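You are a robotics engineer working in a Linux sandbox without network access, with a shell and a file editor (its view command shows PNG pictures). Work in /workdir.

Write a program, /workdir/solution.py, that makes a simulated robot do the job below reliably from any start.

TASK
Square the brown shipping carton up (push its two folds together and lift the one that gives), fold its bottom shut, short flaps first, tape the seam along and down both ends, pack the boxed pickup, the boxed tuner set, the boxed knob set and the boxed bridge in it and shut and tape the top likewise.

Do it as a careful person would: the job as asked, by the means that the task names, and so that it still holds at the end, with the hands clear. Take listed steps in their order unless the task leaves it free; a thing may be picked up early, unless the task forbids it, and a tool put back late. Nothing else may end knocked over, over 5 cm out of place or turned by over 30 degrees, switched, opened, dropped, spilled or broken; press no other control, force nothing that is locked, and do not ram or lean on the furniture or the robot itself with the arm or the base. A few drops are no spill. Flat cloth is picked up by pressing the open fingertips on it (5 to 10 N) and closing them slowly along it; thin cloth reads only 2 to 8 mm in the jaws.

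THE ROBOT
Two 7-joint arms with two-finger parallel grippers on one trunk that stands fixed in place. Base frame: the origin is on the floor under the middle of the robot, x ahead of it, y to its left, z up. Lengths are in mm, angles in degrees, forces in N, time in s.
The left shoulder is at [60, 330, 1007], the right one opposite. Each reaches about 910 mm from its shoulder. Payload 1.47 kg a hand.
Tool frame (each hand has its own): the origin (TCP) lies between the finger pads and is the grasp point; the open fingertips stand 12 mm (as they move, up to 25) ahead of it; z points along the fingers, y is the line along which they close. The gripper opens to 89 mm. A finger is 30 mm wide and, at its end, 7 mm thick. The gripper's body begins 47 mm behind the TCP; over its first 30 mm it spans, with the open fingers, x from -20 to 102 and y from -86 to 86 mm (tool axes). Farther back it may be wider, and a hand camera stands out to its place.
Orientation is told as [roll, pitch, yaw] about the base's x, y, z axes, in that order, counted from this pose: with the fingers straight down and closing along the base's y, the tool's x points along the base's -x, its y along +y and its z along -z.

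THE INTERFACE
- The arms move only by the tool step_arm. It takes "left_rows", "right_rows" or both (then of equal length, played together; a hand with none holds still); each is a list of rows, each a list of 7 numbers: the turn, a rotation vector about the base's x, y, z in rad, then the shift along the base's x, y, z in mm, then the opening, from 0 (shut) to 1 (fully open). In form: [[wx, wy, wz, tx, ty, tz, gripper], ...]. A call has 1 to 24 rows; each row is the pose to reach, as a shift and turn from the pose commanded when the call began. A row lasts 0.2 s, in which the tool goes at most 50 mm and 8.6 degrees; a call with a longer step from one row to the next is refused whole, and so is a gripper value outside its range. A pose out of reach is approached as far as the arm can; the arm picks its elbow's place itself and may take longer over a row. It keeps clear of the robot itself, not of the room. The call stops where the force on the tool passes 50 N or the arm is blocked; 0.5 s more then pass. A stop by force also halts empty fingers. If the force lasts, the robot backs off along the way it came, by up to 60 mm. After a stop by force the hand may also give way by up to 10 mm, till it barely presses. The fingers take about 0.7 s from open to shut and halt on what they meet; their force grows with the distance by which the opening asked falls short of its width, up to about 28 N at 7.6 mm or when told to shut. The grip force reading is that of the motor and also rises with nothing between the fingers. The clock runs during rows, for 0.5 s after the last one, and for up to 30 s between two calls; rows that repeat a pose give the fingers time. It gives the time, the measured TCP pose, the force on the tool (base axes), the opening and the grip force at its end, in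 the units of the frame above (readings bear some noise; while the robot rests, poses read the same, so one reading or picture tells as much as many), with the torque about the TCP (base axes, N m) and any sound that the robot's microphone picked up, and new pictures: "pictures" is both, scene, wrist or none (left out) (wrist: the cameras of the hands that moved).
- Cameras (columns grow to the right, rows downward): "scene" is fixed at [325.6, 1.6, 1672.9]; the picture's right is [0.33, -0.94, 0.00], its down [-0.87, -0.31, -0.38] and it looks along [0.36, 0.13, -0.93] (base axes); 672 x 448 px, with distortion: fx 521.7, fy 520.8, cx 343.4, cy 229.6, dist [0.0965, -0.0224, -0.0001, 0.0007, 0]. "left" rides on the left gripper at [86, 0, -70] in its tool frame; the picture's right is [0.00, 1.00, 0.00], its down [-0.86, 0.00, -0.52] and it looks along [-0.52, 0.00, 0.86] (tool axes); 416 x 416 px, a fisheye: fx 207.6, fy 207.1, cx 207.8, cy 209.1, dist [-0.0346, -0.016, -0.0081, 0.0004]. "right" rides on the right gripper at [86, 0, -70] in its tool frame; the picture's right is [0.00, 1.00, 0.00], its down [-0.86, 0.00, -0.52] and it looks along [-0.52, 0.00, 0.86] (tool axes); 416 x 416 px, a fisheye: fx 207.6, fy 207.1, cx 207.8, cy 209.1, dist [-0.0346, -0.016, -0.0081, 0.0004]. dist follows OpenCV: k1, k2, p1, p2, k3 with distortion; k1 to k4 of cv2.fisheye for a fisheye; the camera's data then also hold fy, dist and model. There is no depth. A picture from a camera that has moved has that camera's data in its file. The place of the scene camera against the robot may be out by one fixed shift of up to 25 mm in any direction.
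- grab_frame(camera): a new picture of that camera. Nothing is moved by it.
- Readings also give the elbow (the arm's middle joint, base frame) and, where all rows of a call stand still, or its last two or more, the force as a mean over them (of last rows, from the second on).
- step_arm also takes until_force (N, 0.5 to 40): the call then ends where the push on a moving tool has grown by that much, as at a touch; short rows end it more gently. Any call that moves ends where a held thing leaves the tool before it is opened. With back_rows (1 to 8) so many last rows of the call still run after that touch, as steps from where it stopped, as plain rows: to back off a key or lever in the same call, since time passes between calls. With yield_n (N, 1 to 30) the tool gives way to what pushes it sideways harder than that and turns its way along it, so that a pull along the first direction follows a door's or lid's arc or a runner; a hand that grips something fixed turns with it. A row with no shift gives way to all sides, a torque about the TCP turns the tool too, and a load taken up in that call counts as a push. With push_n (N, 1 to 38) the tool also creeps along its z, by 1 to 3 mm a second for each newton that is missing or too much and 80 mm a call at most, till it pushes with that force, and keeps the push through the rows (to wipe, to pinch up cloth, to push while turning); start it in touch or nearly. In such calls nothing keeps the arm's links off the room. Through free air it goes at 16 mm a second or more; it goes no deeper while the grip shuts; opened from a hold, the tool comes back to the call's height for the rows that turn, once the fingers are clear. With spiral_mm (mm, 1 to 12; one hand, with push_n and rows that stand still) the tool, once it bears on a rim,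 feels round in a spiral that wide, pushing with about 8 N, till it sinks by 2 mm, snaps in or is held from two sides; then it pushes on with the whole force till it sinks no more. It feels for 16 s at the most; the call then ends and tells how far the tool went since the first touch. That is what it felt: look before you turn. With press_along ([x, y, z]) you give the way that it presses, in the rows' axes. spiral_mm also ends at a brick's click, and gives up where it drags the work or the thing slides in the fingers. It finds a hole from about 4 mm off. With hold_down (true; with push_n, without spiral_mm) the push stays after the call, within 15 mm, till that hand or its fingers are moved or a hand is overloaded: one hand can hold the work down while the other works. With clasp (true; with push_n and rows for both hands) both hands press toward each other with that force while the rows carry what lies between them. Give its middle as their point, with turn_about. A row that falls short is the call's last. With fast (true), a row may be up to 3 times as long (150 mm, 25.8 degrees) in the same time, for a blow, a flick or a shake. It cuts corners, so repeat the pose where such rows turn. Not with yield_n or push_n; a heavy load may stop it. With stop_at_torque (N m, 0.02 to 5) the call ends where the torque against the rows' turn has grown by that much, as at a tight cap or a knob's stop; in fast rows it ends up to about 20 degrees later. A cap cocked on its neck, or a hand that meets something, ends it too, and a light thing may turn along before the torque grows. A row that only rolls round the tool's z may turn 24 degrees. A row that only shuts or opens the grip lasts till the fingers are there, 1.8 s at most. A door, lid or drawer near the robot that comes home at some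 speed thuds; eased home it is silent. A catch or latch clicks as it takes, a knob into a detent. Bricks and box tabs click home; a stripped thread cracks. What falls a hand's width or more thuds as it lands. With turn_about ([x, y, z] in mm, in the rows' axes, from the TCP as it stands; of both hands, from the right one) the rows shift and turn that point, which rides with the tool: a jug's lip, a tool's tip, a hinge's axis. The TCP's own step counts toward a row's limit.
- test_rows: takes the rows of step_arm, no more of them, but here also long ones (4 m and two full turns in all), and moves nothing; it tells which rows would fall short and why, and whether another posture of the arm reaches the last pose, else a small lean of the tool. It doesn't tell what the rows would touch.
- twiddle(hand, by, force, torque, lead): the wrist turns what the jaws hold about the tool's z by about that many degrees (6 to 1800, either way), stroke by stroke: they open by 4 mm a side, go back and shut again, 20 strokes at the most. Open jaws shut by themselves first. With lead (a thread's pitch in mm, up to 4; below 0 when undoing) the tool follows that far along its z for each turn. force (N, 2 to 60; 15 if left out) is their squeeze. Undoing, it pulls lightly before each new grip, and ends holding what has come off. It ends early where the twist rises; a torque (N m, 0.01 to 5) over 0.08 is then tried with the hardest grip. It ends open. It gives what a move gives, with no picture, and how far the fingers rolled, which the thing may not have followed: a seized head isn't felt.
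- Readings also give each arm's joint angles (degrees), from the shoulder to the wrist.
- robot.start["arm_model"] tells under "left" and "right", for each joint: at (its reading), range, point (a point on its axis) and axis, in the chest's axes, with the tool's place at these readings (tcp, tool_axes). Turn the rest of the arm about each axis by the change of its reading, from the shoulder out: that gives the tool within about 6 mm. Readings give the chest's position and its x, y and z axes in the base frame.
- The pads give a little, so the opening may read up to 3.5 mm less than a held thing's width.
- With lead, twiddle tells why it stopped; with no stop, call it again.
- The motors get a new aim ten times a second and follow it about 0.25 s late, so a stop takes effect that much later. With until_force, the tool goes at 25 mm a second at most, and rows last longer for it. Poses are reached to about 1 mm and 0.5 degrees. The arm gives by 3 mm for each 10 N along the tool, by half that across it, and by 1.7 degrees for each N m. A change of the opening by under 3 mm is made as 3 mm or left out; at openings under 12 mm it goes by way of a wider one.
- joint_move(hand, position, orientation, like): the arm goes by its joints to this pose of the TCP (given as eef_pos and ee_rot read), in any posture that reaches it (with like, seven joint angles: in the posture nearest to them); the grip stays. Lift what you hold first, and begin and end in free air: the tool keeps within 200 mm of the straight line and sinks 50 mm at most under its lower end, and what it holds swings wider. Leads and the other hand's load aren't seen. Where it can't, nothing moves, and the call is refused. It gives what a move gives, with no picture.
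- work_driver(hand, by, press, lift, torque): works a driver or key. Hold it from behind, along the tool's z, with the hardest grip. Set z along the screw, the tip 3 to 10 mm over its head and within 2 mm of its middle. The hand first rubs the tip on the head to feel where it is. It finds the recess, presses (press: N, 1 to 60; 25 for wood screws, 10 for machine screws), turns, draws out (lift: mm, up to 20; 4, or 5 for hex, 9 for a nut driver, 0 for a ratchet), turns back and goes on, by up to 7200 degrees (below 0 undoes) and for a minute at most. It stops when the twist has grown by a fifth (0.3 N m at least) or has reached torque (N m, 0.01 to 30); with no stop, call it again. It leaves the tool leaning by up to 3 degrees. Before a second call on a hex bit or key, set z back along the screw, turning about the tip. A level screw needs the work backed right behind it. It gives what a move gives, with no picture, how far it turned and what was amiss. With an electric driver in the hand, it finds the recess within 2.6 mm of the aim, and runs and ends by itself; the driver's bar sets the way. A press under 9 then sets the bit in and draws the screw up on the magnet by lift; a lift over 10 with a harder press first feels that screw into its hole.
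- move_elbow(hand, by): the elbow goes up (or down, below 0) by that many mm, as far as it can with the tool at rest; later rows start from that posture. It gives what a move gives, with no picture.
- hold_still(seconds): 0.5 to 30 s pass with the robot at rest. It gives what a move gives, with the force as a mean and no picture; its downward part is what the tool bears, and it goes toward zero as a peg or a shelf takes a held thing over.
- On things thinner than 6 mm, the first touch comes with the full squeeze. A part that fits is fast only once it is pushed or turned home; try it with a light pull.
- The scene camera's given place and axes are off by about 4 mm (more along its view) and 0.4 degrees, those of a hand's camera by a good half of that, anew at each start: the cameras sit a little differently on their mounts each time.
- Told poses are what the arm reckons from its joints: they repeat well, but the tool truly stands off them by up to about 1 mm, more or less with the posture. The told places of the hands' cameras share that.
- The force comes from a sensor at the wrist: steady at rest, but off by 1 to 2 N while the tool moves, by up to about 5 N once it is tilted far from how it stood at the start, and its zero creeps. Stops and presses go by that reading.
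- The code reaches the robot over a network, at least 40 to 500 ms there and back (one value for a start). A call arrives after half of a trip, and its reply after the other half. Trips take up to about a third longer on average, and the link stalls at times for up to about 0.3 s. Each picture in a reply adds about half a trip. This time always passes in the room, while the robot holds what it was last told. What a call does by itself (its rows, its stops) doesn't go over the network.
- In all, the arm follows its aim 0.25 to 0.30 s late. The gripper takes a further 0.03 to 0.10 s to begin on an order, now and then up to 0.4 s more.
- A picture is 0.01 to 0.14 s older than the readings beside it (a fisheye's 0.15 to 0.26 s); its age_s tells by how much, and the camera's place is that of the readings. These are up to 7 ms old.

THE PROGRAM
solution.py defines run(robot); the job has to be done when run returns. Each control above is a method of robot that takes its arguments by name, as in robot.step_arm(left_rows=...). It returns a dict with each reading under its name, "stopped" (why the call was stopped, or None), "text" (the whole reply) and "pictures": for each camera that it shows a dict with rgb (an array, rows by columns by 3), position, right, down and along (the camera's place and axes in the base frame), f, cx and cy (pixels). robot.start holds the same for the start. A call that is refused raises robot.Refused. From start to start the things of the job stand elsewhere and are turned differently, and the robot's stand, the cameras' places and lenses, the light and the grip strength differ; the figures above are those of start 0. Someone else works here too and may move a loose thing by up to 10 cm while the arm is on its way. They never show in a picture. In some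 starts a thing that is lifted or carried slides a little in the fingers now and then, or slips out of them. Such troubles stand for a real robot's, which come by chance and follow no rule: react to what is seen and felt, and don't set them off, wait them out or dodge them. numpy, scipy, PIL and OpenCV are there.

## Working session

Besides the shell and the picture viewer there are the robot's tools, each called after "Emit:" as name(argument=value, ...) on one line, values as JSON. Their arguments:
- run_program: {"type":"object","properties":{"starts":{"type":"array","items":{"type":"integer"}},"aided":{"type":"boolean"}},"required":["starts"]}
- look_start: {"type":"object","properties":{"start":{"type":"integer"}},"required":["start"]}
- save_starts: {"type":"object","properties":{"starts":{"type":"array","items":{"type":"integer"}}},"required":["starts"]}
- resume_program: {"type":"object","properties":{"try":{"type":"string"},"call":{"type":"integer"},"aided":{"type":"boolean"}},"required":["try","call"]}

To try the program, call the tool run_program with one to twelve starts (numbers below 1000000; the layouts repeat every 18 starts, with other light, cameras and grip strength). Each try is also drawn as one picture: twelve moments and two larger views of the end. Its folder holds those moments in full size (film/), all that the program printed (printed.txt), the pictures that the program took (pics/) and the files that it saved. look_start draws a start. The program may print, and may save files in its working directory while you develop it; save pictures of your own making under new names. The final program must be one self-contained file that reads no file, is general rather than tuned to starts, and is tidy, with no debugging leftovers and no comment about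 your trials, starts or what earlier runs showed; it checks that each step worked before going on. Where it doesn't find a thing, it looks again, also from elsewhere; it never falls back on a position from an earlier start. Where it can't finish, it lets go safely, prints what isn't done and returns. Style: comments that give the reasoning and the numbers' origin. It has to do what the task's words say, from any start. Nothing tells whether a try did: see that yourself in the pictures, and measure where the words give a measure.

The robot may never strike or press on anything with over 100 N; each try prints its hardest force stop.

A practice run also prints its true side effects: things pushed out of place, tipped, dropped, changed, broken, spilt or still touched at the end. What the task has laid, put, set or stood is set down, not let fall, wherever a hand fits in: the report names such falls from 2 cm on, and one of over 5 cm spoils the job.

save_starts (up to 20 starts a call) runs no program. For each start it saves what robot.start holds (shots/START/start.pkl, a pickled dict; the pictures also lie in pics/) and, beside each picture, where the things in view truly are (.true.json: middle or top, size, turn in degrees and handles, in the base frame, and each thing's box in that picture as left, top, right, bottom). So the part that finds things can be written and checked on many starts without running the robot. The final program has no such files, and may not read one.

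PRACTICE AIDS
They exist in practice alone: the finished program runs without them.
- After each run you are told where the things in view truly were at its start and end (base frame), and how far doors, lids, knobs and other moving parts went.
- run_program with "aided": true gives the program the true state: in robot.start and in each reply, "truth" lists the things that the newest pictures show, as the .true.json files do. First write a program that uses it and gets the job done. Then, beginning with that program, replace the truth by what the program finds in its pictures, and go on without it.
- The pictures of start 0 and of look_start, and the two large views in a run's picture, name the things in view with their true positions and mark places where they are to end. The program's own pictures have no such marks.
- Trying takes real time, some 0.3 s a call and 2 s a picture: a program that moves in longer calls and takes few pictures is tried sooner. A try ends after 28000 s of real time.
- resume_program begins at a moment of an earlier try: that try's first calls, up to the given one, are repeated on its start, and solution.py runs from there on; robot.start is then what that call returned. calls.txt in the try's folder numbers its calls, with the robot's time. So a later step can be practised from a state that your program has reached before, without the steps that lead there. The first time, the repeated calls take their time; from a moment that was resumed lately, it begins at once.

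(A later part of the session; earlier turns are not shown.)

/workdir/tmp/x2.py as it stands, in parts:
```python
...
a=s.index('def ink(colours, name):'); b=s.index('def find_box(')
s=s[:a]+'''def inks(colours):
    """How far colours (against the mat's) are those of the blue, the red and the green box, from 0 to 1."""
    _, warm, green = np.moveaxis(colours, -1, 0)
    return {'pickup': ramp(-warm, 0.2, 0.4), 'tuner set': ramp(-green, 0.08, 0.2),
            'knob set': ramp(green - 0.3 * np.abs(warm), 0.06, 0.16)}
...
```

View /workdir/tmp/a.png

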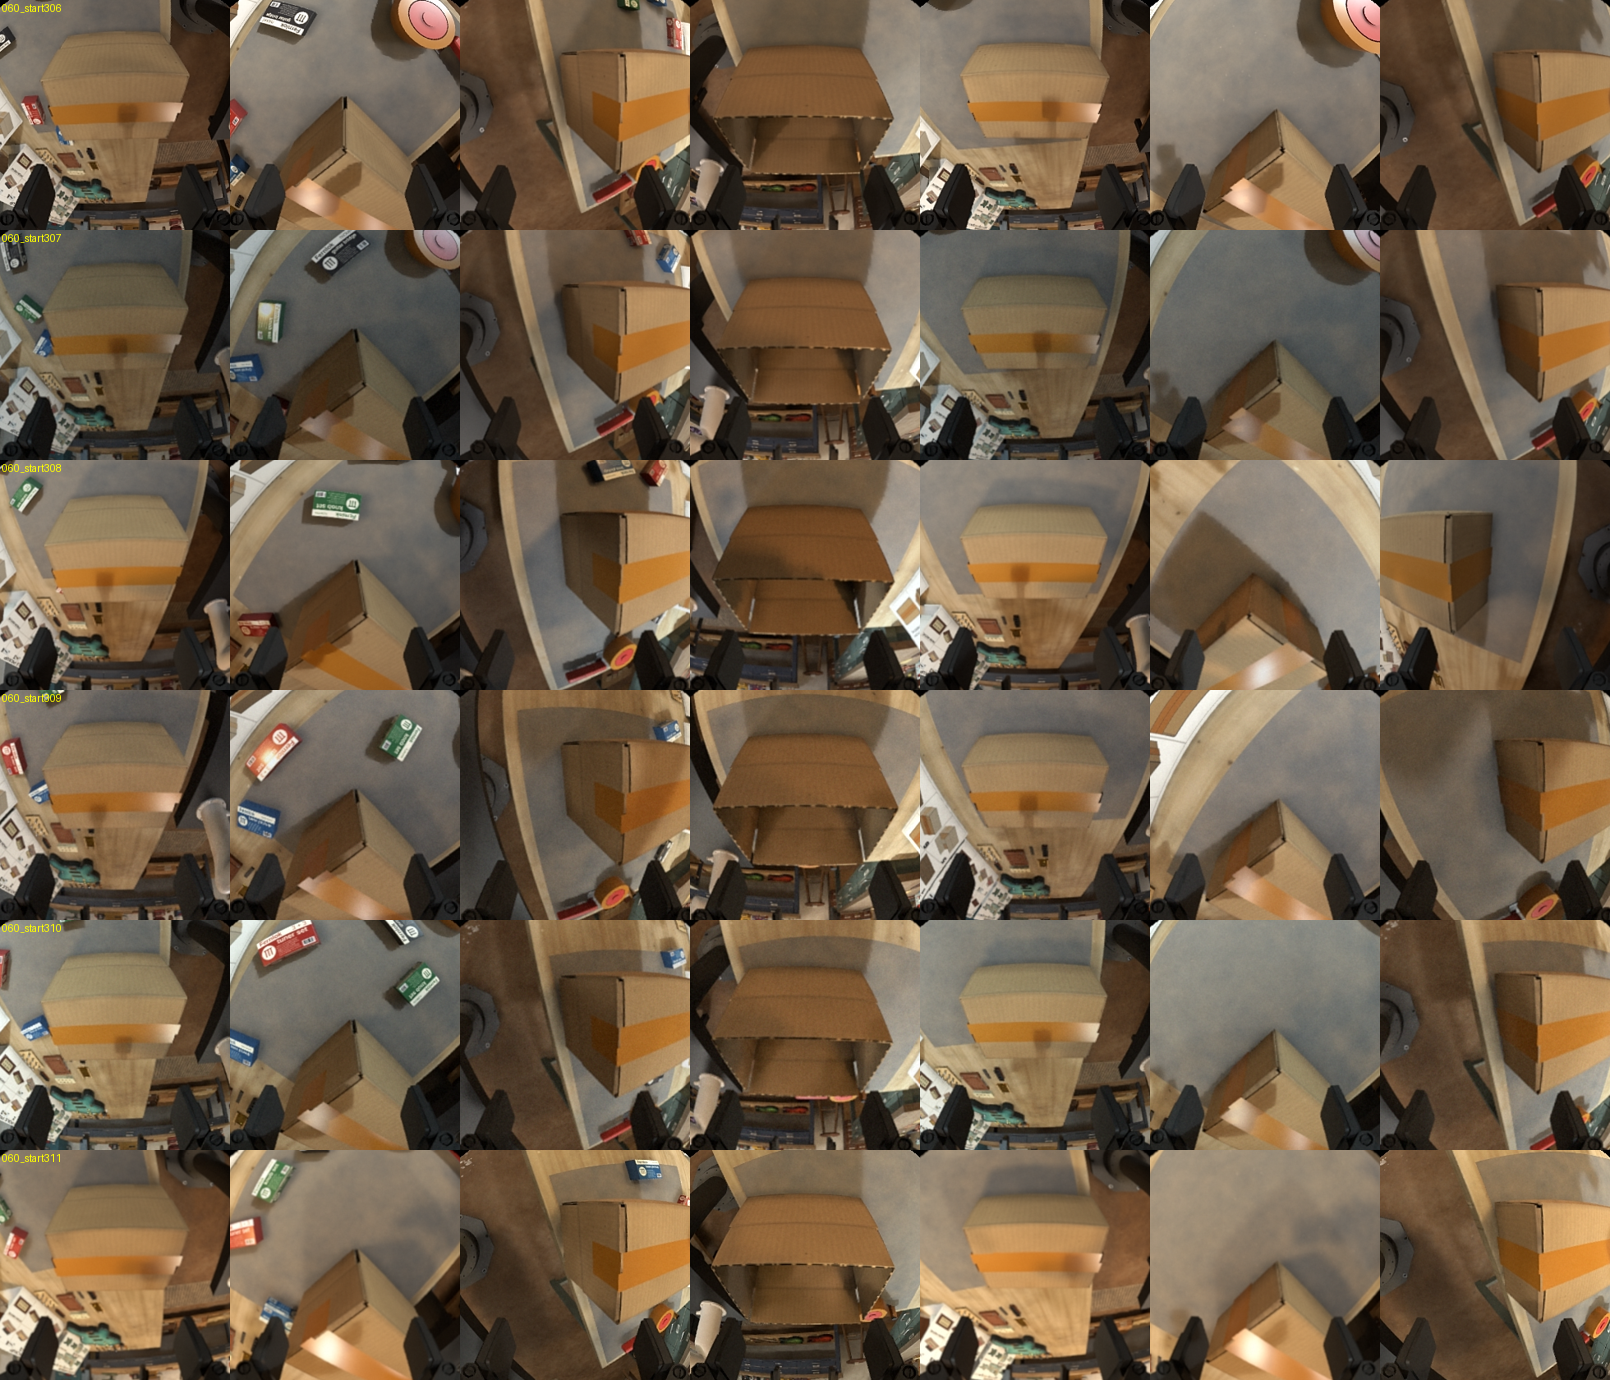

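Emit:
run_program(starts=[330,331,332,333,334,335])

```text
start 330: the program ran to its end; ended at 748 s after 442 calls; force stops 0; side effects: none; picture: runs/061_start330/film.png
truly, at the start (base frame, mm): boxed pickup middle [739.0, 90.0, 758.0], turned -115.0 degrees; brown shipping carton inside top [494.0, -46.0, 818.0], turned -94.0 degrees; boxed tuner set middle [725.0, -37.0, 757.0], turned 146.0 degrees; boxed knob set middle [533.0, 135.0, 755.0], turned 20.0 degrees; boxed bridge middle [752.0, -172.0, 754.0], turned 93.0 degrees; brown shipping carton back bottom flap middle [439.0, -192.0, 751.0], turned to 0.0 degrees (shut 90.0, open 0.0); brown shipping carton back wall middle [527.0, -199.0, 751.0], turned to 178.0 degrees (shut 90.0, open 0.0); brown shipping carton front bottom flap middle [450.0, -43.0, 742.0], turned to 0.0 degrees (shut 90.0, open 0.0); brown shipping carton left bottom flap middle [456.0, -13.0, 748.0], turned to 0.0 degrees (shut 90.0, open 0.0); brown shipping carton left wall middle [541.0, -19.0, 748.0], turned to 2.0 degrees (shut 90.0, open 0.0); brown shipping carton back top flap middle [616.0, -206.0, 751.0], turned to 0.0 degrees (shut 90.0, open 0.0); red tape gun middle [518.0, -377.0, 769.0], turned 5.0 degrees; brown shipping carton front top flap middle [627.0, -56.0, 742.0], turned to 0.0 degrees (shut 90.0, open 0.0); brown shipping carton left top flap middle [626.0, -26.0, 748.0], turned to 0.0 degrees (shut 90.0, open 0.0); wound copper coil middle [605.0, 350.0, 746.0], turned -90.0 degrees; flat ceramic magnet middle [655.0, 350.0, 743.0], turned -90.0 degrees
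truly, at the end (base frame, mm): brown shipping carton middle [512.0, 52.0, 792.0], turned -11.0 degrees; brown shipping carton right top flap middle [567.0, -38.0, 839.0], turned to 89.8 degrees (shut 90.0, open 0.0); brown shipping carton back top flap middle [495.0, -62.0, 843.0], turned to 89.9 degrees (shut 90.0, open 0.0); brown shipping carton right wall middle [605.0, -45.0, 792.0], turned to 88.1 degrees (shut 90.0, open 0.0); brown shipping carton left top flap middle [433.0, -10.0, 839.0], turned to 89.8 degrees (shut 90.0, open 0.0); brown shipping carton left wall middle [395.0, -4.0, 792.0], turned to 88.1 degrees (shut 90.0, open 0.0); brown shipping carton front top flap middle [505.0, 14.0, 843.0], turned to 90.1 degrees (shut 90.0, open 0.0); brown shipping carton back wall middle [487.0, -100.0, 792.0], turned to 91.9 degrees (shut 90.0, open 0.0); red tape gun middle [517.0, -377.0, 769.0], turned 6.0 degrees; carton leaflet middle [935.0, -130.0, 873.0], turned -85.0 degrees
truly, parts that move: brown shipping carton back bottom flap turns from 90 (shut) to 0 (open) degrees: 0 at the start, -0.9 to 90.3 on the way, 90 at the end; brown shipping carton back wall turns from 90 (shut) to 0 (open) degrees: 178 at the start, 45 to 178 on the way, 91.9 at the end; brown shipping carton front bottom flap turns from 90 (shut) to 0 (open) degrees: 0 at the start, -0.7 to 90.3 on the way, 90 at the end; brown shipping carton left bottom flap turns from 90 (shut) to 0 (open) degrees: 0 at the start, 0 to 123.2 on the way, 89.7 at the end; brown shipping carton left wall turns from 90 (shut) to 0 (open) degrees: 2 at the start, 2 to 135 on the way, 88.1 at the end; brown shipping carton back top flap turns from 90 (shut) to 0 (open) degrees: 0 at the start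, -0.8 to 90 on the way, 89.9 at the end; brown shipping carton front top flap turns from 90 (shut) to 0 (open) degrees: 0 at the start, -0.5 to 90.1 on the way, 90.1 at the end; brown shipping carton left top flap turns from 90 (shut) to 0 (open) degrees: 0 at the start, 0 to 110.3 on the way, 89.8 at the end
Trying to tape the top: the right hand does not feel the surface where it was seen.

start 331: the program ran to its end; ended at 695 s after 374 calls; force stops 0; side effects: none; picture: runs/061_start331/film.png
truly, at the start (base frame, mm): boxed pickup middle [728.0, 149.0, 758.0], turned 144.0 degrees; brown shipping carton inside top [545.0, -64.0, 818.0], turned -119.0 degrees; boxed tuner set middle [787.0, -5.0, 757.0], turned 30.0 degrees; boxed knob set middle [779.0, -137.0, 755.0], turned 73.0 degrees; boxed bridge middle [783.0, -263.0, 754.0], turned 0.0 degrees; brown shipping carton back wall middle [512.0, -217.0, 751.0], turned to 178.0 degrees (shut 90.0, open 0.0); brown shipping carton back bottom flap middle [434.0, -174.0, 751.0], turned to 0.0 degrees (shut 90.0, open 0.0); brown shipping carton back top flap middle [589.0, -260.0, 751.0], turned to 0.0 degrees (shut 90.0, open 0.0); brown shipping carton front bottom flap middle [506.0, -42.0, 742.0], turned to 0.0 degrees (shut 90.0, open 0.0); brown shipping carton front top flap middle [662.0, -128.0, 742.0], turned to 0.0 degrees (shut 90.0, open 0.0); brown shipping carton left wall middle [599.0, -59.0, 748.0], turned to 2.0 degrees (shut 90.0, open 0.0); red tape gun middle [665.0, -390.0, 769.0], turned 5.0 degrees; brown shipping carton left bottom flap middle [524.0, -18.0, 748.0], turned to 0.0 degrees (shut 90.0, open 0.0); brown shipping carton left top flap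 middle [673.0, -100.0, 748.0], turned to 0.0 degrees (shut 90.0, open 0.0)
truly, at the end (base frame, mm): brown shipping carton middle [508.0, 115.0, 792.0], turned -6.0 degrees; brown shipping carton right top flap middle [570.0, 30.0, 839.0], turned to 89.7 degrees (shut 90.0, open 0.0); brown shipping carton back top flap middle [500.0, 0.0, 843.0], turned to 89.9 degrees (shut 90.0, open 0.0); brown shipping carton left top flap middle [434.0, 47.0, 839.0], turned to 89.7 degrees (shut 90.0, open 0.0); brown shipping carton right wall middle [608.0, 27.0, 792.0], turned to 88.1 degrees (shut 90.0, open 0.0); brown shipping carton left wall middle [396.0, 50.0, 792.0], turned to 88.1 degrees (shut 90.0, open 0.0); brown shipping carton front top flap middle [504.0, 77.0, 843.0], turned to 89.8 degrees (shut 90.0, open 0.0); brown shipping carton back wall middle [496.0, -38.0, 792.0], turned to 91.9 degrees (shut 90.0, open 0.0); carton leaflet middle [972.0, -55.0, 873.0], turned -90.0 degrees; red tape gun middle [664.0, -390.0, 769.0], turned 5.0 degrees
truly, parts that move: brown shipping carton back wall turns from 90 (shut) to 0 (open) degrees: 178 at the start, 45 to 178 on the way, 91.9 at the end; brown shipping carton back bottom flap turns from 90 (shut) to 0 (open) degrees: 0 at the start, -0.2 to 90.3 on the way, 90 at the end; brown shipping carton back top flap turns from 90 (shut) to 0 (open) degrees: 0 at the start, -1.5 to 90 on the way, 89.9 at the end; brown shipping carton front bottom flap turns from 90 (shut) to 0 (open) degrees: 0 at the start, 0 to 90.3 on the way, 90 at the end; brown shipping carton front top flap turns from 90 (shut) to 0 (open) degrees: 0 at the start, -1.5 to 89.8 on the way, 89.8 at the end; brown shipping carton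 left wall turns from 90 (shut) to 0 (open) degrees: 2 at the start, 2 to 135 on the way, 88.1 at the end; brown shipping carton left bottom flap turns from 90 (shut) to 0 (open) degrees: 0 at the start, 0 to 125.1 on the way, 89.7 at the end; brown shipping carton left top flap turns from 90 (shut) to 0 (open) degrees: 0 at the start, 0 to 107.9 on the way, 89.7 at the end
Trying to pack the knob set: the knob set left the right hand.

start 332: the program ran to its end; ended at 850 s after 420 calls; force stops 0; side effects: none; picture: runs/061_start332/film.png
truly, at the start (base frame, mm): boxed pickup middle [607.0, 270.0, 758.0], turned 168.0 degrees; brown shipping carton inside top [520.0, 70.0, 818.0], turned -90.0 degrees; boxed tuner set middle [745.0, 176.0, 757.0], turned 96.0 degrees; boxed knob set middle [805.0, 0.0, 755.0], turned -123.0 degrees; boxed bridge middle [798.0, -123.0, 754.0], turned 63.0 degrees; brown shipping carton back bottom flap middle [476.0, -80.0, 751.0], turned to 0.0 degrees (shut 90.0, open 0.0); brown shipping carton right bottom flap middle [480.0, -110.0, 744.0], turned to -0.0 degrees (shut 90.0, open 0.0); brown shipping carton back wall middle [565.0, -80.0, 751.0], turned to 178.0 degrees (shut 90.0, open 0.0); brown shipping carton right wall middle [565.0, -110.0, 744.0], turned to 2.0 degrees (shut 90.0, open 0.0); red tape gun middle [563.0, -282.0, 769.0], turned 0.0 degrees; brown shipping carton front bottom flap middle [476.0, 70.0, 742.0], turned to 0.0 degrees (shut 90.0, open 0.0); brown shipping carton back top flap middle [654.0, -80.0, 751.0], turned to 0.0 degrees (shut 90.0, open 0.0); brown shipping carton right top flap middle [650.0, -110.0, 744.0], turned to -0.0 degrees (shut 90.0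, open 0.0); brown shipping carton left bottom flap middle [480.0, 100.0, 748.0], turned to 0.0 degrees (shut 90.0, open 0.0); brown shipping carton left wall middle [565.0, 100.0, 748.0], turned to 2.0 degrees (shut 90.0, open 0.0); wound copper coil middle [655.0, 450.0, 746.0], turned -90.0 degrees
truly, at the end (base frame, mm): brown shipping carton middle [510.0, 115.0, 792.0], turned -7.0 degrees; brown shipping carton right top flap middle [573.0, 29.0, 839.0], turned to 89.8 degrees (shut 90.0, open 0.0); brown shipping carton back top flap middle [503.0, 0.0, 843.0], turned to 90.0 degrees (shut 90.0, open 0.0); brown shipping carton left top flap middle [436.0, 48.0, 839.0], turned to 89.8 degrees (shut 90.0, open 0.0); brown shipping carton right wall middle [611.0, 26.0, 792.0], turned to 87.6 degrees (shut 90.0, open 0.0); brown shipping carton left wall middle [398.0, 51.0, 792.0], turned to 87.6 degrees (shut 90.0, open 0.0); brown shipping carton front top flap middle [506.0, 77.0, 843.0], turned to 90.1 degrees (shut 90.0, open 0.0); brown shipping carton back wall middle [499.0, -38.0, 792.0], turned to 92.4 degrees (shut 90.0, open 0.0); red tape gun middle [564.0, -282.0, 769.0], turned 0.0 degrees; carton leaflet middle [954.0, -20.0, 873.0], turned -90.0 degrees
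truly, parts that move: brown shipping carton back bottom flap turns from 90 (shut) to 0 (open) degrees: 0 at the start, -0.5 to 90.3 on the way, 90 at the end; brown shipping carton right bottom flap turns from 90 (shut) to 0 (open) degrees: -0 at the start, -0 to 121.4 on the way, 89.7 at the end; brown shipping carton back wall turns from 90 (shut) to 0 (open) degrees: 178 at the start, 45 to 178 on the way, 92.4 at the end; brown shipping carton right wall turns from 90 (shut) to 0 (open) degrees: 2 at the start, 2 to 135 on the way, 87.6 at the end; brown shipping carton front bottom flap turns from 90 (shut) to 0 (open) degrees: 0 at the start, -0.4 to 90.3 on the way, 90 at the end; brown shipping carton back top flap turns from 90 (shut) to 0 (open) degrees: 0 at the start, -1.2 to 90.1 on the way, 90 at the end; brown shipping carton right top flap turns from 90 (shut) to 0 (open) degrees: -0 at the start, -0 to 110.4 on the way, 89.8 at the end; brown shipping carton left bottom flap turns from 90 (shut) to 0 (open) degrees: 0 at the start, 0 to 123.4 on the way, 89.7 at the end

start 333: the program ran to its end; ended at 577 s after 314 calls; force stops 0; side effects: none; picture: runs/061_start333/film.png
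truly, at the start (base frame, mm): boxed pickup middle [624.0, 225.0, 758.0], turned -115.0 degrees; brown shipping carton inside top [450.0, 33.0, 818.0], turned -104.0 degrees; boxed tuner set middle [712.0, 43.0, 757.0], turned -86.0 degrees; boxed knob set middle [693.0, -93.0, 755.0], turned 67.0 degrees; boxed bridge middle [708.0, -205.0, 754.0], turned -69.0 degrees; brown shipping carton left bottom flap middle [417.0, 72.0, 748.0], turned to 0.0 degrees (shut 90.0, open 0.0); brown shipping carton back wall middle [458.0, -123.0, 751.0], turned to 178.0 degrees (shut 90.0, open 0.0); brown shipping carton left wall middle [500.0, 52.0, 748.0], turned to 2.0 degrees (shut 90.0, open 0.0); wound copper coil middle [605.0, 400.0, 746.0], turned -90.0 degrees; brown shipping carton back bottom flap middle [371.0, -102.0, 751.0], turned to 0.0 degrees (shut 90.0, open 0.0); brown shipping carton back top flap middle [544.0, -144.0, 751.0], turned to 0.0 degrees (shut 90.0, open 0.0); brown shipping carton front bottom flap middle [407.0, 44.0, 742.0], turned to 0.0 degrees (shut 90.0, open 0.0); brown shipping carton left top flap middle [583.0, 32.0, 748.0], turned to 0.0 degrees (shut 90.0, open 0.0); flat ceramic magnet middle [655.0, 400.0, 743.0], turned -90.0 degrees; red tape gun middle [505.0, -347.0, 769.0], turned 0.0 degrees; brown shipping carton front top flap middle [579.0, 2.0, 742.0], turned to 0.0 degrees (shut 90.0, open 0.0)
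truly, at the end (base frame, mm): brown shipping carton middle [501.0, 114.0, 792.0], turned -7.0 degrees; brown shipping carton right top flap middle [561.0, 29.0, 839.0], turned to 89.7 degrees (shut 90.0, open 0.0); brown shipping carton back top flap middle [490.0, -1.0, 843.0], turned to 90.0 degrees (shut 90.0, open 0.0); brown shipping carton right wall middle [599.0, 25.0, 792.0], turned to 88.7 degrees (shut 90.0, open 0.0); brown shipping carton left top flap middle [425.0, 47.0, 839.0], turned to 89.7 degrees (shut 90.0, open 0.0); brown shipping carton left wall middle [387.0, 50.0, 792.0], turned to 88.7 degrees (shut 90.0, open 0.0); brown shipping carton front top flap middle [496.0, 76.0, 843.0], turned to 90.0 degrees (shut 90.0, open 0.0); brown shipping carton back wall middle [486.0, -39.0, 792.0], turned to 91.3 degrees (shut 90.0, open 0.0); carton leaflet middle [889.0, -58.0, 873.0], turned -92.0 degrees; red tape gun middle [504.0, -349.0, 769.0], turned 1.0 degrees
truly, parts that move: brown shipping carton left bottom flap turns from 90 (shut) to 0 (open) degrees: 0 at the start, 0 to 125.8 on the way, 89.7 at the end; brown shipping carton back wall turns from 90 (shut) to 0 (open) degrees: 178 at the start, 45 to 178 on the way, 91.3 at the end; brown shipping carton left wall turns from 90 (shut) to 0 (open) degrees: 2 at the start, 2 to 135 on the way, 88.7 at the end; brown shipping carton back bottom flap turns from 90 (shut) to 0 (open) degrees: 0 at the start, -0.5 to 90.3 on the way, 90 at the end; brown shipping carton back top flap turns from 90 (shut) to 0 (open) degrees: 0 at the start, -0.7 to 90 on the way, 90 at the end; brown shipping carton front bottom flap turns from 90 (shut) to 0 (open) degrees: 0 at the start, -0.8 to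 90.3 on the way, 90 at the end; brown shipping carton left top flap turns from 90 (shut) to 0 (open) degrees: 0 at the start, 0 to 109.4 on the way, 89.7 at the end; brown shipping carton front top flap turns from 90 (shut) to 0 (open) degrees: 0 at the start, 0 to 90 on the way, 90 at the end

start 334: the program ran to its end; ended at 711 s after 407 calls; force stops 0; side effects: none; picture: runs/061_start334/film.png
truly, at the start (base frame, mm): boxed pickup middle [724.0, 174.0, 758.0], turned 34.0 degrees; brown shipping carton inside top [442.0, -9.0, 818.0], turned -81.0 degrees; boxed tuner set middle [726.0, 24.0, 757.0], turned 28.0 degrees; boxed knob set middle [686.0, -97.0, 755.0], turned -83.0 degrees; boxed bridge middle [721.0, -213.0, 754.0], turned -50.0 degrees; brown shipping carton back bottom flap middle [421.0, -164.0, 751.0], turned to 0.0 degrees (shut 90.0, open 0.0); brown shipping carton back wall middle [509.0, -151.0, 751.0], turned to 178.0 degrees (shut 90.0, open 0.0); brown shipping carton front bottom flap middle [398.0, -16.0, 742.0], turned to 0.0 degrees (shut 90.0, open 0.0); brown shipping carton back top flap middle [597.0, -137.0, 751.0], turned to 0.0 degrees (shut 90.0, open 0.0); brown shipping carton left bottom flap middle [397.0, 14.0, 748.0], turned to 0.0 degrees (shut 90.0, open 0.0); brown shipping carton left wall middle [481.0, 27.0, 748.0], turned to 2.0 degrees (shut 90.0, open 0.0); brown shipping carton front top flap middle [573.0, 11.0, 742.0], turned to 0.0 degrees (shut 90.0, open 0.0); brown shipping carton left top flap middle [565.0, 40.0, 748.0], turned to 0.0 degrees (shut 90.0, open 0.0); red tape gun middle [565.0, -370.0, 769.0], turned 6.0 degrees; wound copper coil middle [605.0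, 350.0, 746.0], turned -90.0 degrees; flat ceramic magnet middle [655.0, 350.0, 743.0], turned -90.0 degrees
truly, at the end (base frame, mm): brown shipping carton middle [488.0, 125.0, 792.0], turned -6.0 degrees; boxed pickup middle [426.0, 50.0, 765.0], turned 9.0 degrees; brown shipping carton inside top [479.0, 49.0, 748.0], turned -6.0 degrees; boxed tuner set middle [535.0, 42.0, 764.0], turned -5.0 degrees; boxed knob set middle [541.0, 44.0, 796.0], turned 175.0 degrees; boxed bridge middle [628.0, -156.0, 754.0], turned -88.0 degrees; brown shipping carton front top flap middle [488.0, 126.0, 881.0], turned to -0.3 degrees (shut 90.0, open 0.0); brown shipping carton left top flap middle [375.0, 61.0, 877.0], turned to 0.0 degrees (shut 90.0, open 0.0); brown shipping carton back top flap middle [474.0, -28.0, 881.0], turned to -0.1 degrees (shut 90.0, open 0.0); red tape gun middle [563.0, -369.0, 769.0], turned 6.0 degrees; brown shipping carton right top flap middle [587.0, 37.0, 877.0], turned to 0.8 degrees (shut 90.0, open 0.0); wound copper coil middle [605.0, 350.0, 746.0], turned -90.0 degrees; brown shipping carton left wall middle [375.0, 61.0, 792.0], turned to 88.6 degrees (shut 90.0, open 0.0); brown shipping carton back wall middle [474.0, -28.0, 792.0], turned to 91.4 degrees (shut 90.0, open 0.0); brown shipping carton front bottom flap middle [484.0, 87.0, 742.0], turned to 90.2 degrees (shut 90.0, open 0.0); flat ceramic magnet middle [655.0, 350.0, 743.0], turned -90.0 degrees
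truly, parts that move: brown shipping carton back bottom flap turns from 90 (shut) to 0 (open) degrees: 0 at the start, -0.8 to 90.3 on the way, 90.2 at the end; brown shipping carton back wall turns from 90 (shut) to 0 (open) degrees: 178 at the start, 45 to 178 on the way, 91.4 at the end; brown shipping carton front bottom flap turns from 90 (shut) to 0 (open) degrees: 0 at the start, -1.1 to 90.3 on the way, 90.2 at the end; brown shipping carton back top flap turns from 90 (shut) to 0 (open) degrees: 0 at the start, -0.5 to 2.1 on the way, -0.1 at the end; brown shipping carton left bottom flap turns from 90 (shut) to 0 (open) degrees: 0 at the start, 0 to 122.5 on the way, 89.9 at the end; brown shipping carton left wall turns from 90 (shut) to 0 (open) degrees: 2 at the start, 2 to 135 on the way, 88.6 at the end; brown shipping carton front top flap turns from 90 (shut) to 0 (open) degrees: 0 at the start, -0.3 to 4.4 on the way, -0.3 at the end; brown shipping carton left top flap turns from 90 (shut) to 0 (open) degrees: 0 at the start, 0 to 0 on the way, 0 at the end
Trying to pack the pickup: the pickup left the left hand.
Trying to pack the pickup: the pickup is no longer where it was.
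Trying to pack the bridge: the bridge left the right hand.
Trying to pack the bridge: the bridge left the right hand.
Trying to pack the bridge: not to be seen: bridge.
Trying to pack the bridge: not to be seen: bridge.
Trying to pack the bridge: not to be seen: bridge.
Stopped: five tries to pack the bridge failed. Not done: pack the bridge; fold the short top flaps; fold the long top flaps; tape the top; put the gun back.

start 335: the program ran to its end; ended at 692 s after 378 calls; force stops 0; side effects: none; picture: runs/061_start335/film.png
truly, at the start (base frame, mm): boxed pickup middle [640.0, 157.0, 758.0], turned 39.0 degrees; brown shipping carton inside top [508.0, -37.0, 818.0], turned -83.0 degrees; boxed tuner set middle [772.0, 50.0, 757.0], turned 0.0 degrees; boxed knob set middle [758.0, -42.0, 755.0], turned 152.0 degrees; boxed bridge middle [770.0, -293.0, 754.0], turned 107.0 degrees; brown shipping carton back bottom flap middle [484.0, -191.0, 751.0], turned to 0.0 degrees (shut 90.0, open 0.0); brown shipping carton back wall middle [572.0, -180.0, 751.0], turned to 178.0 degrees (shut 90.0, open 0.0); brown shipping carton front bottom flap middle [464.0, -43.0, 742.0], turned to 0.0 degrees (shut 90.0, open 0.0); brown shipping carton left bottom flap middle [464.0, -12.0, 748.0], turned to 0.0 degrees (shut 90.0, open 0.0); brown shipping carton left wall middle [548.0, -1.0, 748.0], turned to 2.0 degrees (shut 90.0, open 0.0); red tape gun middle [556.0, -345.0, 769.0], turned -8.0 degrees; brown shipping carton back top flap middle [660.0, -168.0, 751.0], turned to 0.0 degrees (shut 90.0, open 0.0); brown shipping carton left top flap middle [632.0, 10.0, 748.0], turned to 0.0 degrees (shut 90.0, open 0.0); brown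 shipping carton front top flap middle [640.0, -20.0, 742.0], turned to 0.0 degrees (shut 90.0, open 0.0); wound copper coil middle [655.0, 350.0, 746.0], turned -90.0 degrees; flat ceramic magnet middle [705.0, 350.0, 743.0], turned -90.0 degrees
truly, at the end (base frame, mm): brown shipping carton middle [523.0, 52.0, 792.0], turned -14.0 degrees; brown shipping carton right top flap middle [572.0, -40.0, 839.0], turned to 89.7 degrees (shut 90.0, open 0.0); brown shipping carton back top flap middle [498.0, -61.0, 843.0], turned to 89.9 degrees (shut 90.0, open 0.0); brown shipping carton right wall middle [609.0, -49.0, 792.0], turned to 88.8 degrees (shut 90.0, open 0.0); brown shipping carton left top flap middle [439.0, -6.0, 839.0], turned to 89.7 degrees (shut 90.0, open 0.0); brown shipping carton left wall middle [402.0, 3.0, 792.0], turned to 88.8 degrees (shut 90.0, open 0.0); brown shipping carton front top flap middle [514.0, 15.0, 843.0], turned to 90.0 degrees (shut 90.0, open 0.0); brown shipping carton back wall middle [489.0, -98.0, 792.0], turned to 91.2 degrees (shut 90.0, open 0.0); red tape gun middle [556.0, -349.0, 769.0], turned -8.0 degrees; carton leaflet middle [967.0, -101.0, 873.0], turned -82.0 degrees
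truly, parts that move: brown shipping carton back bottom flap turns from 90 (shut) to 0 (open) degrees: 0 at the start, -1.2 to 90 on the way, 90 at the end; brown shipping carton back wall turns from 90 (shut) to 0 (open) degrees: 178 at the start, 45 to 178 on the way, 91.2 at the end; brown shipping carton front bottom flap turns from 90 (shut) to 0 (open) degrees: 0 at the start, -1.8 to 90 on the way, 90 at the end; brown shipping carton left bottom flap turns from 90 (shut) to 0 (open) degrees: 0 at the start, 0 to 123.6 on the way, 89.7 at the end; brown shipping carton left wall turns from 90 (shut) to 0 (open) degrees: 2 at the start, 2 to 135 on the way, 88.8 at the end; brown shipping carton back top flap turns from 90 (shut) to 0 (open) degrees: 0 at the start, -1.5 to 89.9 on the way, 89.9 at the end; brown shipping carton left top flap turns from 90 (shut) to 0 (open) degrees: 0 at the start, 0 to 110.5 on the way, 89.7 at the end; brown shipping carton front top flap turns from 90 (shut) to 0 (open) degrees: 0 at the start, -1.3 to 90 on the way, 90 at the end
Trying to tape the top: the right hand fell short of its pose.
Letting go: the right hand fell short of its pose.
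```

View /workdir/runs/061_start334/film.png

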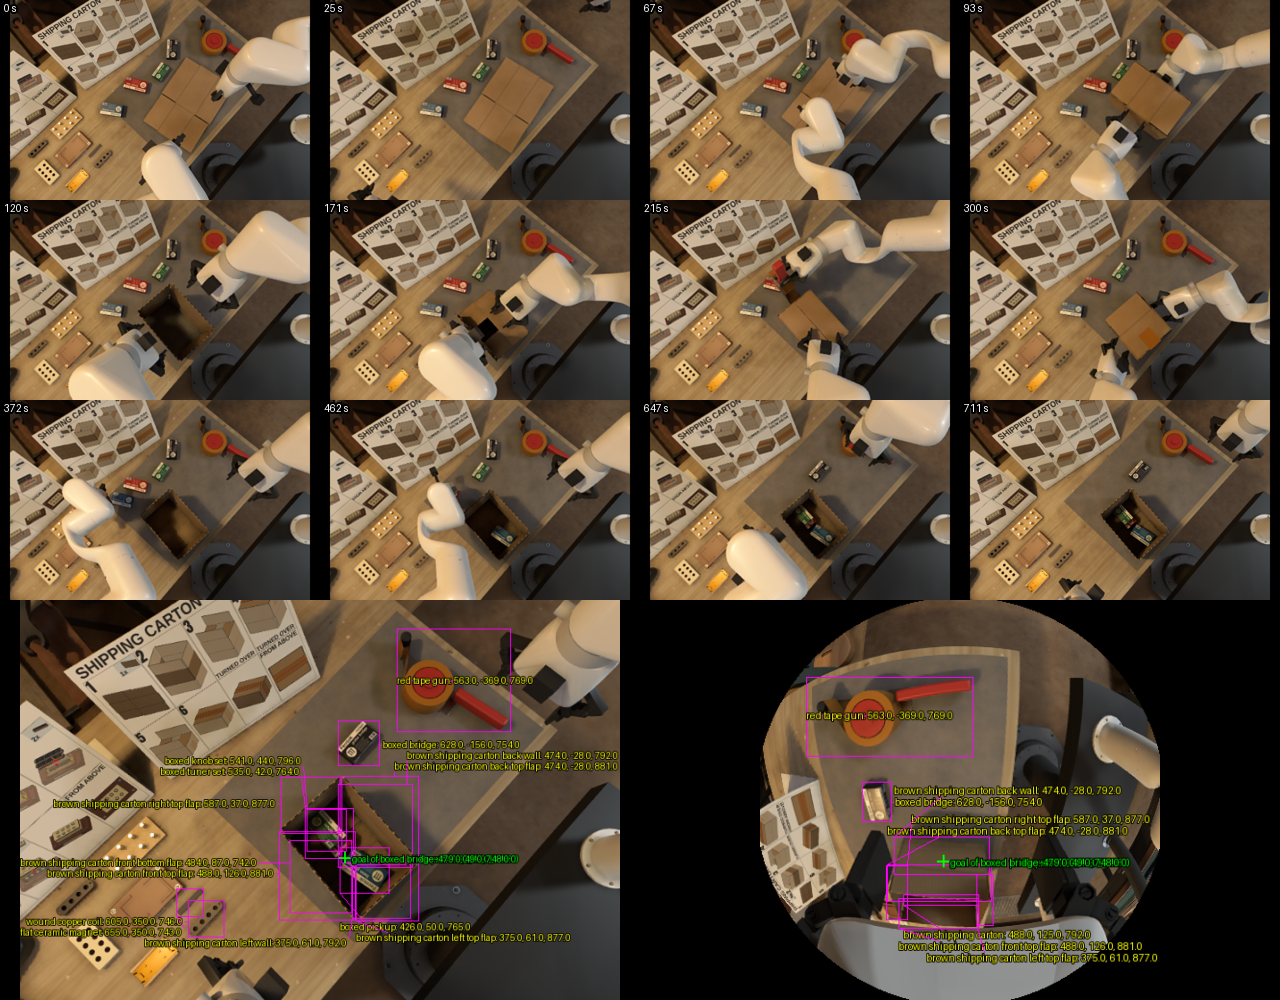

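```bash
cd /workdir
cat src/p9_dev.py; cat views.py; ls runs/061_start334/pics | sed -n '120,400p' | grep png | tr '\n' ' '; sed -n '270,410p' runs/061_start334/calls.txt | tr '\n' ';'
```

```text
# ---- dev only: logs against the truth
import json, sys, time as _time
CN = 'brown shipping carton'
_T = {}
def _log(*a): open('dev.txt', 'a').write(' '.join(map(str, a)) + '\n')
def _who():
    f = sys._getframe(2); names = []
    while f:
        if isinstance(f.f_locals.get('self'), Job) and f.f_code.co_name not in ('attempt', 'achieve', '<genexpr>', '<listcomp>', '<setcomp>'): names.append(f.f_code.co_name)
        f = f.f_back
    return '.'.join(names[::-1])
def _picture(self, hand):
    o = self.robot.grab_frame(camera=hand); self.arms.now = {**self.arms.now, **o}; c = o['pictures'][hand]
    tr = o.get('truth') or []
    if isinstance(tr, dict): tr = tr.get('things', [])
    for t in tr: _T[t['name']] = t
    open('views.jsonl', 'a').write(json.dumps(dict(tag=_who(), cam=hand, position=list(map(float, c['position'])), truth=tr,
        now={k: v for k, v in self.arms.now.items() if k.startswith(('left_', 'right_', 'time'))})) + '\n')
    _T['time'] = self.arms.now['time']
    return c
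Eyes.picture = _picture
def _err(a, b, period=360):
    d = (a.c - b.c) @ b.R; return '%+.1f %+.1f %+.1f' % (d[0], d[1], wrap(a.yaw - b.yaw, period))
def _angles():
    return ' '.join(f"{n[22:].replace(' flap','').replace('bottom','B').replace('top','T').replace(' wall','W').replace(' ','')}={t['now']:.0f}"
                    for n, t in sorted(_T.items()) if n.startswith(CN) and 'now' in t and abs(t['now']) >= 1.5 and 'back wall' not in n and 'right wall' not in n)
def _true(kind, r, a):
    T = _T
    if kind == 'find_flat':
        t = T[CN + ' back wall']; v = -unit(t['axis']); c = np.array(t['centre']) + 75 * np.cross(Z, v); t = Place(c[0], c[1], 740, bearing(v))
    if kind == 'find_gun':
        t = T['red tape gun']; t = Place(*(np.array(t['centre']) + turn(Z, t['yaw']) @ (-42, -17, 0))[:2], 769, t['yaw'])
    if kind == 'find_box':
        t = T['boxed ' + a[2]]; t = Place(*t['centre'], t['yaw'])
    if kind == 'find_carton':
        q = T[CN]; yaw = wrap(q['yaw'], 180); P = Place(0, 0, 0, yaw); ins = np.array(T[CN + ' inside']['top']); rc = np.array(q['centre'])
        c = rc + 76.5 * np.sign((ins - rc) @ P.u) * P.u; t = Place(c[0], c[1], rc[2], yaw)
        return (f"err {_err(r[0], t)}" if r else f'true {t}') + f" z{rc[2]:.0f} tilt{q['tilt']} {_angles()}"
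    return f'err {_err(r, t)}' if r else f'true {t}'
_best = best_of; _scores = []
def best_of(fits, least):
    fits = list(fits); _scores[:] = sorted((round(float(s), 2) for _, s in fits), reverse=True)[:3]
    if sys._getframe(1).f_code.co_name == 'packed':
        b = max(fits, key=lambda f: f[1])[0]; t = _T.get('boxed ' + b.name)
        _log('   packed', b.name, _scores, t and (_err(b, Place(*t['centre'], t['yaw']), 180), t['centre'][2], t['tilt']))
    return _best(fits, least)
def _wrap(kind):
    f = globals()[kind]
    def g(*a, **k):
        t0 = _time.process_time(); r = f(*a, **k)
        try: tr = _true(kind, r, a)
        except Exception as e: tr = ''
        shown = (r[0], list(r[1].values())[::2]) if kind == 'find_carton' and r else r
        _log(f"{_T.get('time', 0):.0f} {_who()} {kind[5:] if kind[:4] == 'find' else kind}", a[2] if kind == 'find_box' else a[3] if kind == 'flap_angle' else '', shown, _scores if kind[:4] == 'find' else '', tr, 't%.1f' % (_time.process_time() - t0))
        return r
    globals()[kind] = g
for _k in ('find_flat', 'find_gun', 'find_box', 'find_carton', 'flap_angle', 'tape_shows'): _wrap(_k)
_seat = Eyes.gun_seat
def _gun_seat(self, last):
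    s = _seat(self, last); tr = ''
    if 'red tape gun' in _T:
        t = _T['red tape gun']; p, R = self.arms.pose('right')[:2]
        C = R.T @ (np.array(t['centre']) - p); H = R.T @ (np.array(t['handles'][0]) - p)
        d = math.degrees(math.atan2((C - H)[2], (C - H)[0])); Rg = turn(Y, -d); pg = C - Rg @ (42, C[1], 0)
        tr = f'true {pg.round(1)} {d:.1f} y{C[1]:.1f} roller err ' + (str((s.p + s.R @ ROLLER - pg - Rg @ ROLLER).round(1)) if s else '')
    _log(f"{_T['time']:.0f}   seat", s and s.p.round(1), _scores[:1], tr)
    return s
Eyes.gun_seat = _gun_seat
_send = Arms._send
def _logged(self, rows, until):
    try:
        return _send(self, rows, until)
    finally:
        f = sys._getframe(1)
        while f.f_code.co_name in ('move', 'both', 'grip', 'through', '_restore', '<lambda>', 'press'): f = f.f_back
        o = self.now; j = lambda v, n=0: ' '.join(f'{x:.{n}f}' for x in v)
        s = f"{o['time']:.1f} {f.f_code.co_name}:{f.f_lineno}"
        for h in rows[0]: s += f" |{h[0]} {j(o[h + '_eef_pos'])} F {j(o[h + '_ft_force'], 1)} w{o[h + '_grip_width']:.0f}/{o[h + '_grip_force']:.0f} q {j(o[h + '_joint angles'])}"
        open('moves.txt', 'a').write(s + ' ' + str(o.get('heard') or '') + ' ' + (o['stopped'] or '')[:75] + '\n')
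Arms._send = _logged
_print = print
def print(*a): _print('[%.0f]' % _T.get('time', 0), *a); _log('!!!', *a)
_achieve = Job.achieve
def _ach(self, what, how, check):
    _log('==', what, self.arms.now['time'])
    _achieve(self, what, how, check)
Job.achieve = _ach
"""views(run) -> list of dicts: tag, cam, pic (camera dict), truth (by name), now"""
import json, glob, os, numpy as np, cam
def views(run):
    if not os.path.isdir(run): run=glob.glob(f'/workdir/runs/{run}*')[0]
    V=[json.loads(l) for l in open(run+'/views.jsonl')]
    P=sorted(glob.glob(run+'/pics/*.png')); P=P[len(P)-len(V):]
    for v,p in zip(V,P):
        assert v['cam'] in p,(v['cam'],p)
        v['path']=p; v['T']={t['name']:t for t in v['truth']}; v['run']=os.path.basename(run)
    return V
def pic(v): return cam.load(v['path'])
228_right.png 230_left.png 231_right.png 235_left.png 237_left.png 242_left.png 243_right.png 245_left.png 246_right.png 249_left.png 250_right.png 253_left.png 254_right.png 258_left.png 260_left.png 267_left.png 268_right.png 278_left.png 279_right.png 283_left.png 285_left.png 291_left.png 294_left.png 296_left.png 303_left.png 306_left.png 308_left.png 314_left.png 315_right.png 325_left.png 326_right.png 332_right.png 334_right.png 341_left.png 342_right.png 352_left.png 353_right.png 356_right.png 358_right.png 370_left.png 371_right.png 374_left.png 375_right.png 377_left.png 378_right.png 380_left.png 381_right.png 387_right.png 389_right.png 396_left.png 397_right.png 399_left.png 400_right.png 402_left.png 403_right.png 405_left.png 406_right.png 409_left.png 410_right.png 412_left.png 413_right.png 415_left.png 416_right.png 418_left.png 419_right.png 421_left.png 422_right.png 424_left.png 425_right.png 427_left.png 428_right.png 430_left.png 431_right.png 433_left.png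 434_right.png 437_left.png 438_right.png 440_left.png 441_right.png 443_left.png 444_right.png 446_left.png 447_right.png 449_left.png 450_right.png 452_left.png 453_right.png 455_left.png 456_right.png 270 482.8 s step_arm;271 485.0 s step_arm;272 485.2 s grab_frame;273 485.5 s grab_frame;274 487.2 s step_arm;275 493.3 s step_arm;276 494.9 s step_arm;277 497.9 s step_arm;278 499.4 s step_arm;279 501.6 s step_arm;280 502.7 s step_arm;281 505.6 s step_arm;282 505.9 s grab_frame;283 506.2 s grab_frame;284 512.6 s step_arm;285 516.6 s step_arm;286 519.3 s step_arm;287 520.8 s step_arm;288 521.0 s grab_frame;289 523.3 s step_arm;290 523.5 s grab_frame;291 525.5 s step_arm;292 527.5 s step_arm;293 529.2 s step_arm;294 532.1 s step_arm;295 537.6 s step_arm;296 541.2 s step_arm;297 541.4 s grab_frame;298 541.7 s grab_frame;299 543.4 s step_arm;300 549.5 s step_arm;301 550.6 s step_arm;302 552.2 s step_arm;303 553.4 s step_arm;304 554.8 s step_arm;305 555.9 s step_arm;306 558.5 s step_arm;307 558.6 s grab_frame;308 559.0 s grab_frame;309 562.5 s step_arm;310 563.8 s step_arm;311 564.0 s grab_frame;312 565.7 s step_arm;313 565.9 s grab_frame;314 567.2 s step_arm;315 569.2 s step_arm;316 571.1 s step_arm;317 572.8 s step_arm;318 574.4 s step_arm;319 575.7 s step_arm;320 581.2 s step_arm;321 583.6 s step_arm;322 586.5 s joint_move;323 588.0 s joint_move;324 588.2 s grab_frame;325 588.5 s grab_frame;326 591.5 s step_arm;327 593.0 s joint_move;328 593.2 s grab_frame;329 593.5 s grab_frame;330 597.1 s step_arm;331 597.3 s grab_frame;332 597.6 s grab_frame;333 601.2 s step_arm;334 601.4 s grab_frame;335 601.7 s grab_frame;336 604.8 s step_arm;337 610.4 s step_arm;338 611.9 s step_arm;339 613.3 s step_arm;340 613.5 s grab_frame;341 615.4 s step_arm;342 615.6 s grab_frame;343 617.1 s step_arm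;344 619.0 s step_arm;345 620.9 s step_arm;346 623.9 s step_arm;347 625.8 s step_arm;348 631.4 s step_arm;349 631.6 s grab_frame;350 631.9 s grab_frame;351 634.6 s step_arm;352 634.8 s grab_frame;353 635.2 s grab_frame;354 638.7 s step_arm;355 638.9 s grab_frame;356 639.2 s grab_frame;357 642.4 s step_arm;358 642.6 s grab_frame;359 642.9 s grab_frame;360 646.7 s step_arm;361 647.0 s grab_frame;362 647.3 s grab_frame;363 650.8 s step_arm;364 651.0 s grab_frame;365 651.3 s grab_frame;366 655.6 s step_arm;367 655.8 s grab_frame;368 656.1 s grab_frame;369 659.3 s step_arm;370 659.5 s grab_frame;371 659.8 s grab_frame;372 663.3 s step_arm;373 663.7 s grab_frame;374 664.0 s grab_frame;375 666.8 s step_arm;376 667.0 s grab_frame;377 667.4 s grab_frame;378 671.6 s step_arm;379 671.8 s grab_frame;380 672.1 s grab_frame;381 676.0 s step_arm;382 676.2 s grab_frame;383 676.5 s grab_frame;384 680.4 s step_arm;385 680.6 s grab_frame;386 680.9 s grab_frame;387 684.4 s step_arm;388 684.6 s grab_frame;389 684.9 s grab_frame;390 689.2 s step_arm;391 689.4 s grab_frame;392 689.7 s grab_frame;393 693.1 s step_arm;394 693.3 s grab_frame;395 693.6 s grab_frame;396 697.5 s step_arm;397 697.7 s grab_frame;398 698.0 s grab_frame;399 701.0 s step_arm;400 701.2 s grab_frame;401 701.5 s grab_frame;402 706.3 s step_arm;403 706.5 s grab_frame;404 706.8 s grab_frame;405 710.4 s step_arm;406 710.6 s grab_frame;407 710.9 s grab_frame;
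```

```bash
cd /workdir && cat cam.py | head -30; ls tmp/*.py | tr '\n' ' '; ./py - <<'EOF'
from PIL import Image
d='/workdir/runs/061_start334/pics/'
names=['396_left','397_right','399_left','400_right','402_left','403_right','405_left','406_right']
W=Image.new('RGB',(416*4,416*2))
for i,n in enumerate(names): W.paste(Image.open(d+n+'.png'),(416*(i//2),416*(i%2)))
W.save('tmp/a.png')
EOF
```

```text
import json, numpy as np, cv2
from PIL import Image, ImageDraw
def load(path):
    d=json.load(open(path.replace('.png','.json')));d['rgb']=np.array(Image.open(path).convert('RGB'))
    for k in ('position','right','down','along','dist'): d[k]=np.array(d[k],float)
    return d
def project(c,P):
    P=np.asarray(P,float);d=P-c['position'];x=d@c['right'];y=d@c['down'];z=d@c['along'];k=c['dist']
    if c['model']=='fisheye':
        r=np.hypot(x,y)+1e-9;t=np.arctan2(r,z);t2=t*t
        s=t*(1+t2*(k[0]+t2*(k[1]+t2*(k[2]+t2*k[3]))))/r;u,v=x*s,y*s
        u=np.where(t>1.4,1e4,u)
    else:
        a,b=x/z,y/z;r2=a*a+b*b;s=1+r2*(k[0]+r2*(k[1]+r2*k[4]))
        u=a*s+2*k[2]*a*b+k[3]*(r2+2*a*a);v=b*s+k[2]*(r2+2*b*b)+2*k[3]*a*b
        u=np.where((z<=0)|(r2>2),1e4,u)
    return np.stack([c['f']*u+c['cx'],c['fy']*v+c['cy']],-1)
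def ray(c,uv):
    uv=np.asarray(uv,float).reshape(-1,1,2);K=np.array([[c['f'],0,c['cx']],[0,c['fy'],c['cy']],[0,0,1]])
    n=(cv2.fisheye.undistortPoints(uv,K,c['dist']) if c['model']=='fisheye' else cv2.undistortPoints(uv,K,c['dist'])).reshape(-1,2)
    d=n[:,:1]*c['right']+n[:,1:]*c['down']+c['along'];return d/np.linalg.norm(d,axis=1,keepdims=True)
def onz(c,uv,z):
    d=ray(c,uv);return c['position']+d*((z-c['position'][2])/d[:,2:])
def rect(c,o,u,v,ur,vr,ppm=2,grid=20):
    """picture of plane o+a*u+b*v; a to the right, b up"""
    a=np.arange(ur[0],ur[1],1/ppm);b=np.arange(vr[1],vr[0],-1/ppm)
    P=np.array(o,float)+a[None,:,None]*np.array(u,float)+b[:,None,None]*np.array(v,float)
    m=project(c,P).astype(np.float32);im=Image.fromarray(cv2.remap(c['rgb'],m[...,0],m[...,1],cv2.INTER_CUBIC))
    if grid:
        d=ImageDraw.Draw(im,'RGBA')
tmp/audit.py tmp/drysrc.py tmp/ds.py tmp/e50.py tmp/e51.py tmp/e52.py tmp/e53.py tmp/e54.py tmp/e55.py tmp/e56.py tmp/ed.py tmp/ed1.py tmp/ed2.py tmp/ed3.py tmp/ed4.py tmp/ed5.py tmp/ends.py tmp/final_v1.py tmp/rip.py tmp/sh.py tmp/sq.py tmp/t1.py tmp/t10.py tmp/t11.py tmp/t12.py tmp/t13.py tmp/t14.py tmp/t15.py tmp/t16.py tmp/t17.py tmp/t18.py tmp/t19.py tmp/t2.py tmp/t20.py tmp/t21.py tmp/t22.py tmp/t3.py tmp/t30.py tmp/t4.py tmp/t40.py tmp/t41.py tmp/t42.py tmp/t5.py tmp/t50.py tmp/t51.py tmp/t52.py tmp/t53.py tmp/t6.py tmp/t60.py tmp/t61.py tmp/t62.py tmp/t63.py tmp/t64.py tmp/t65.py tmp/t66.py tmp/t67.py tmp/t68.py tmp/t69.py tmp/t7.py tmp/t70.py tmp/t8.py tmp/t9.py tmp/x1.py tmp/x2.py tmp/x3.py tmp/x4.py tmp/x5.py 
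```

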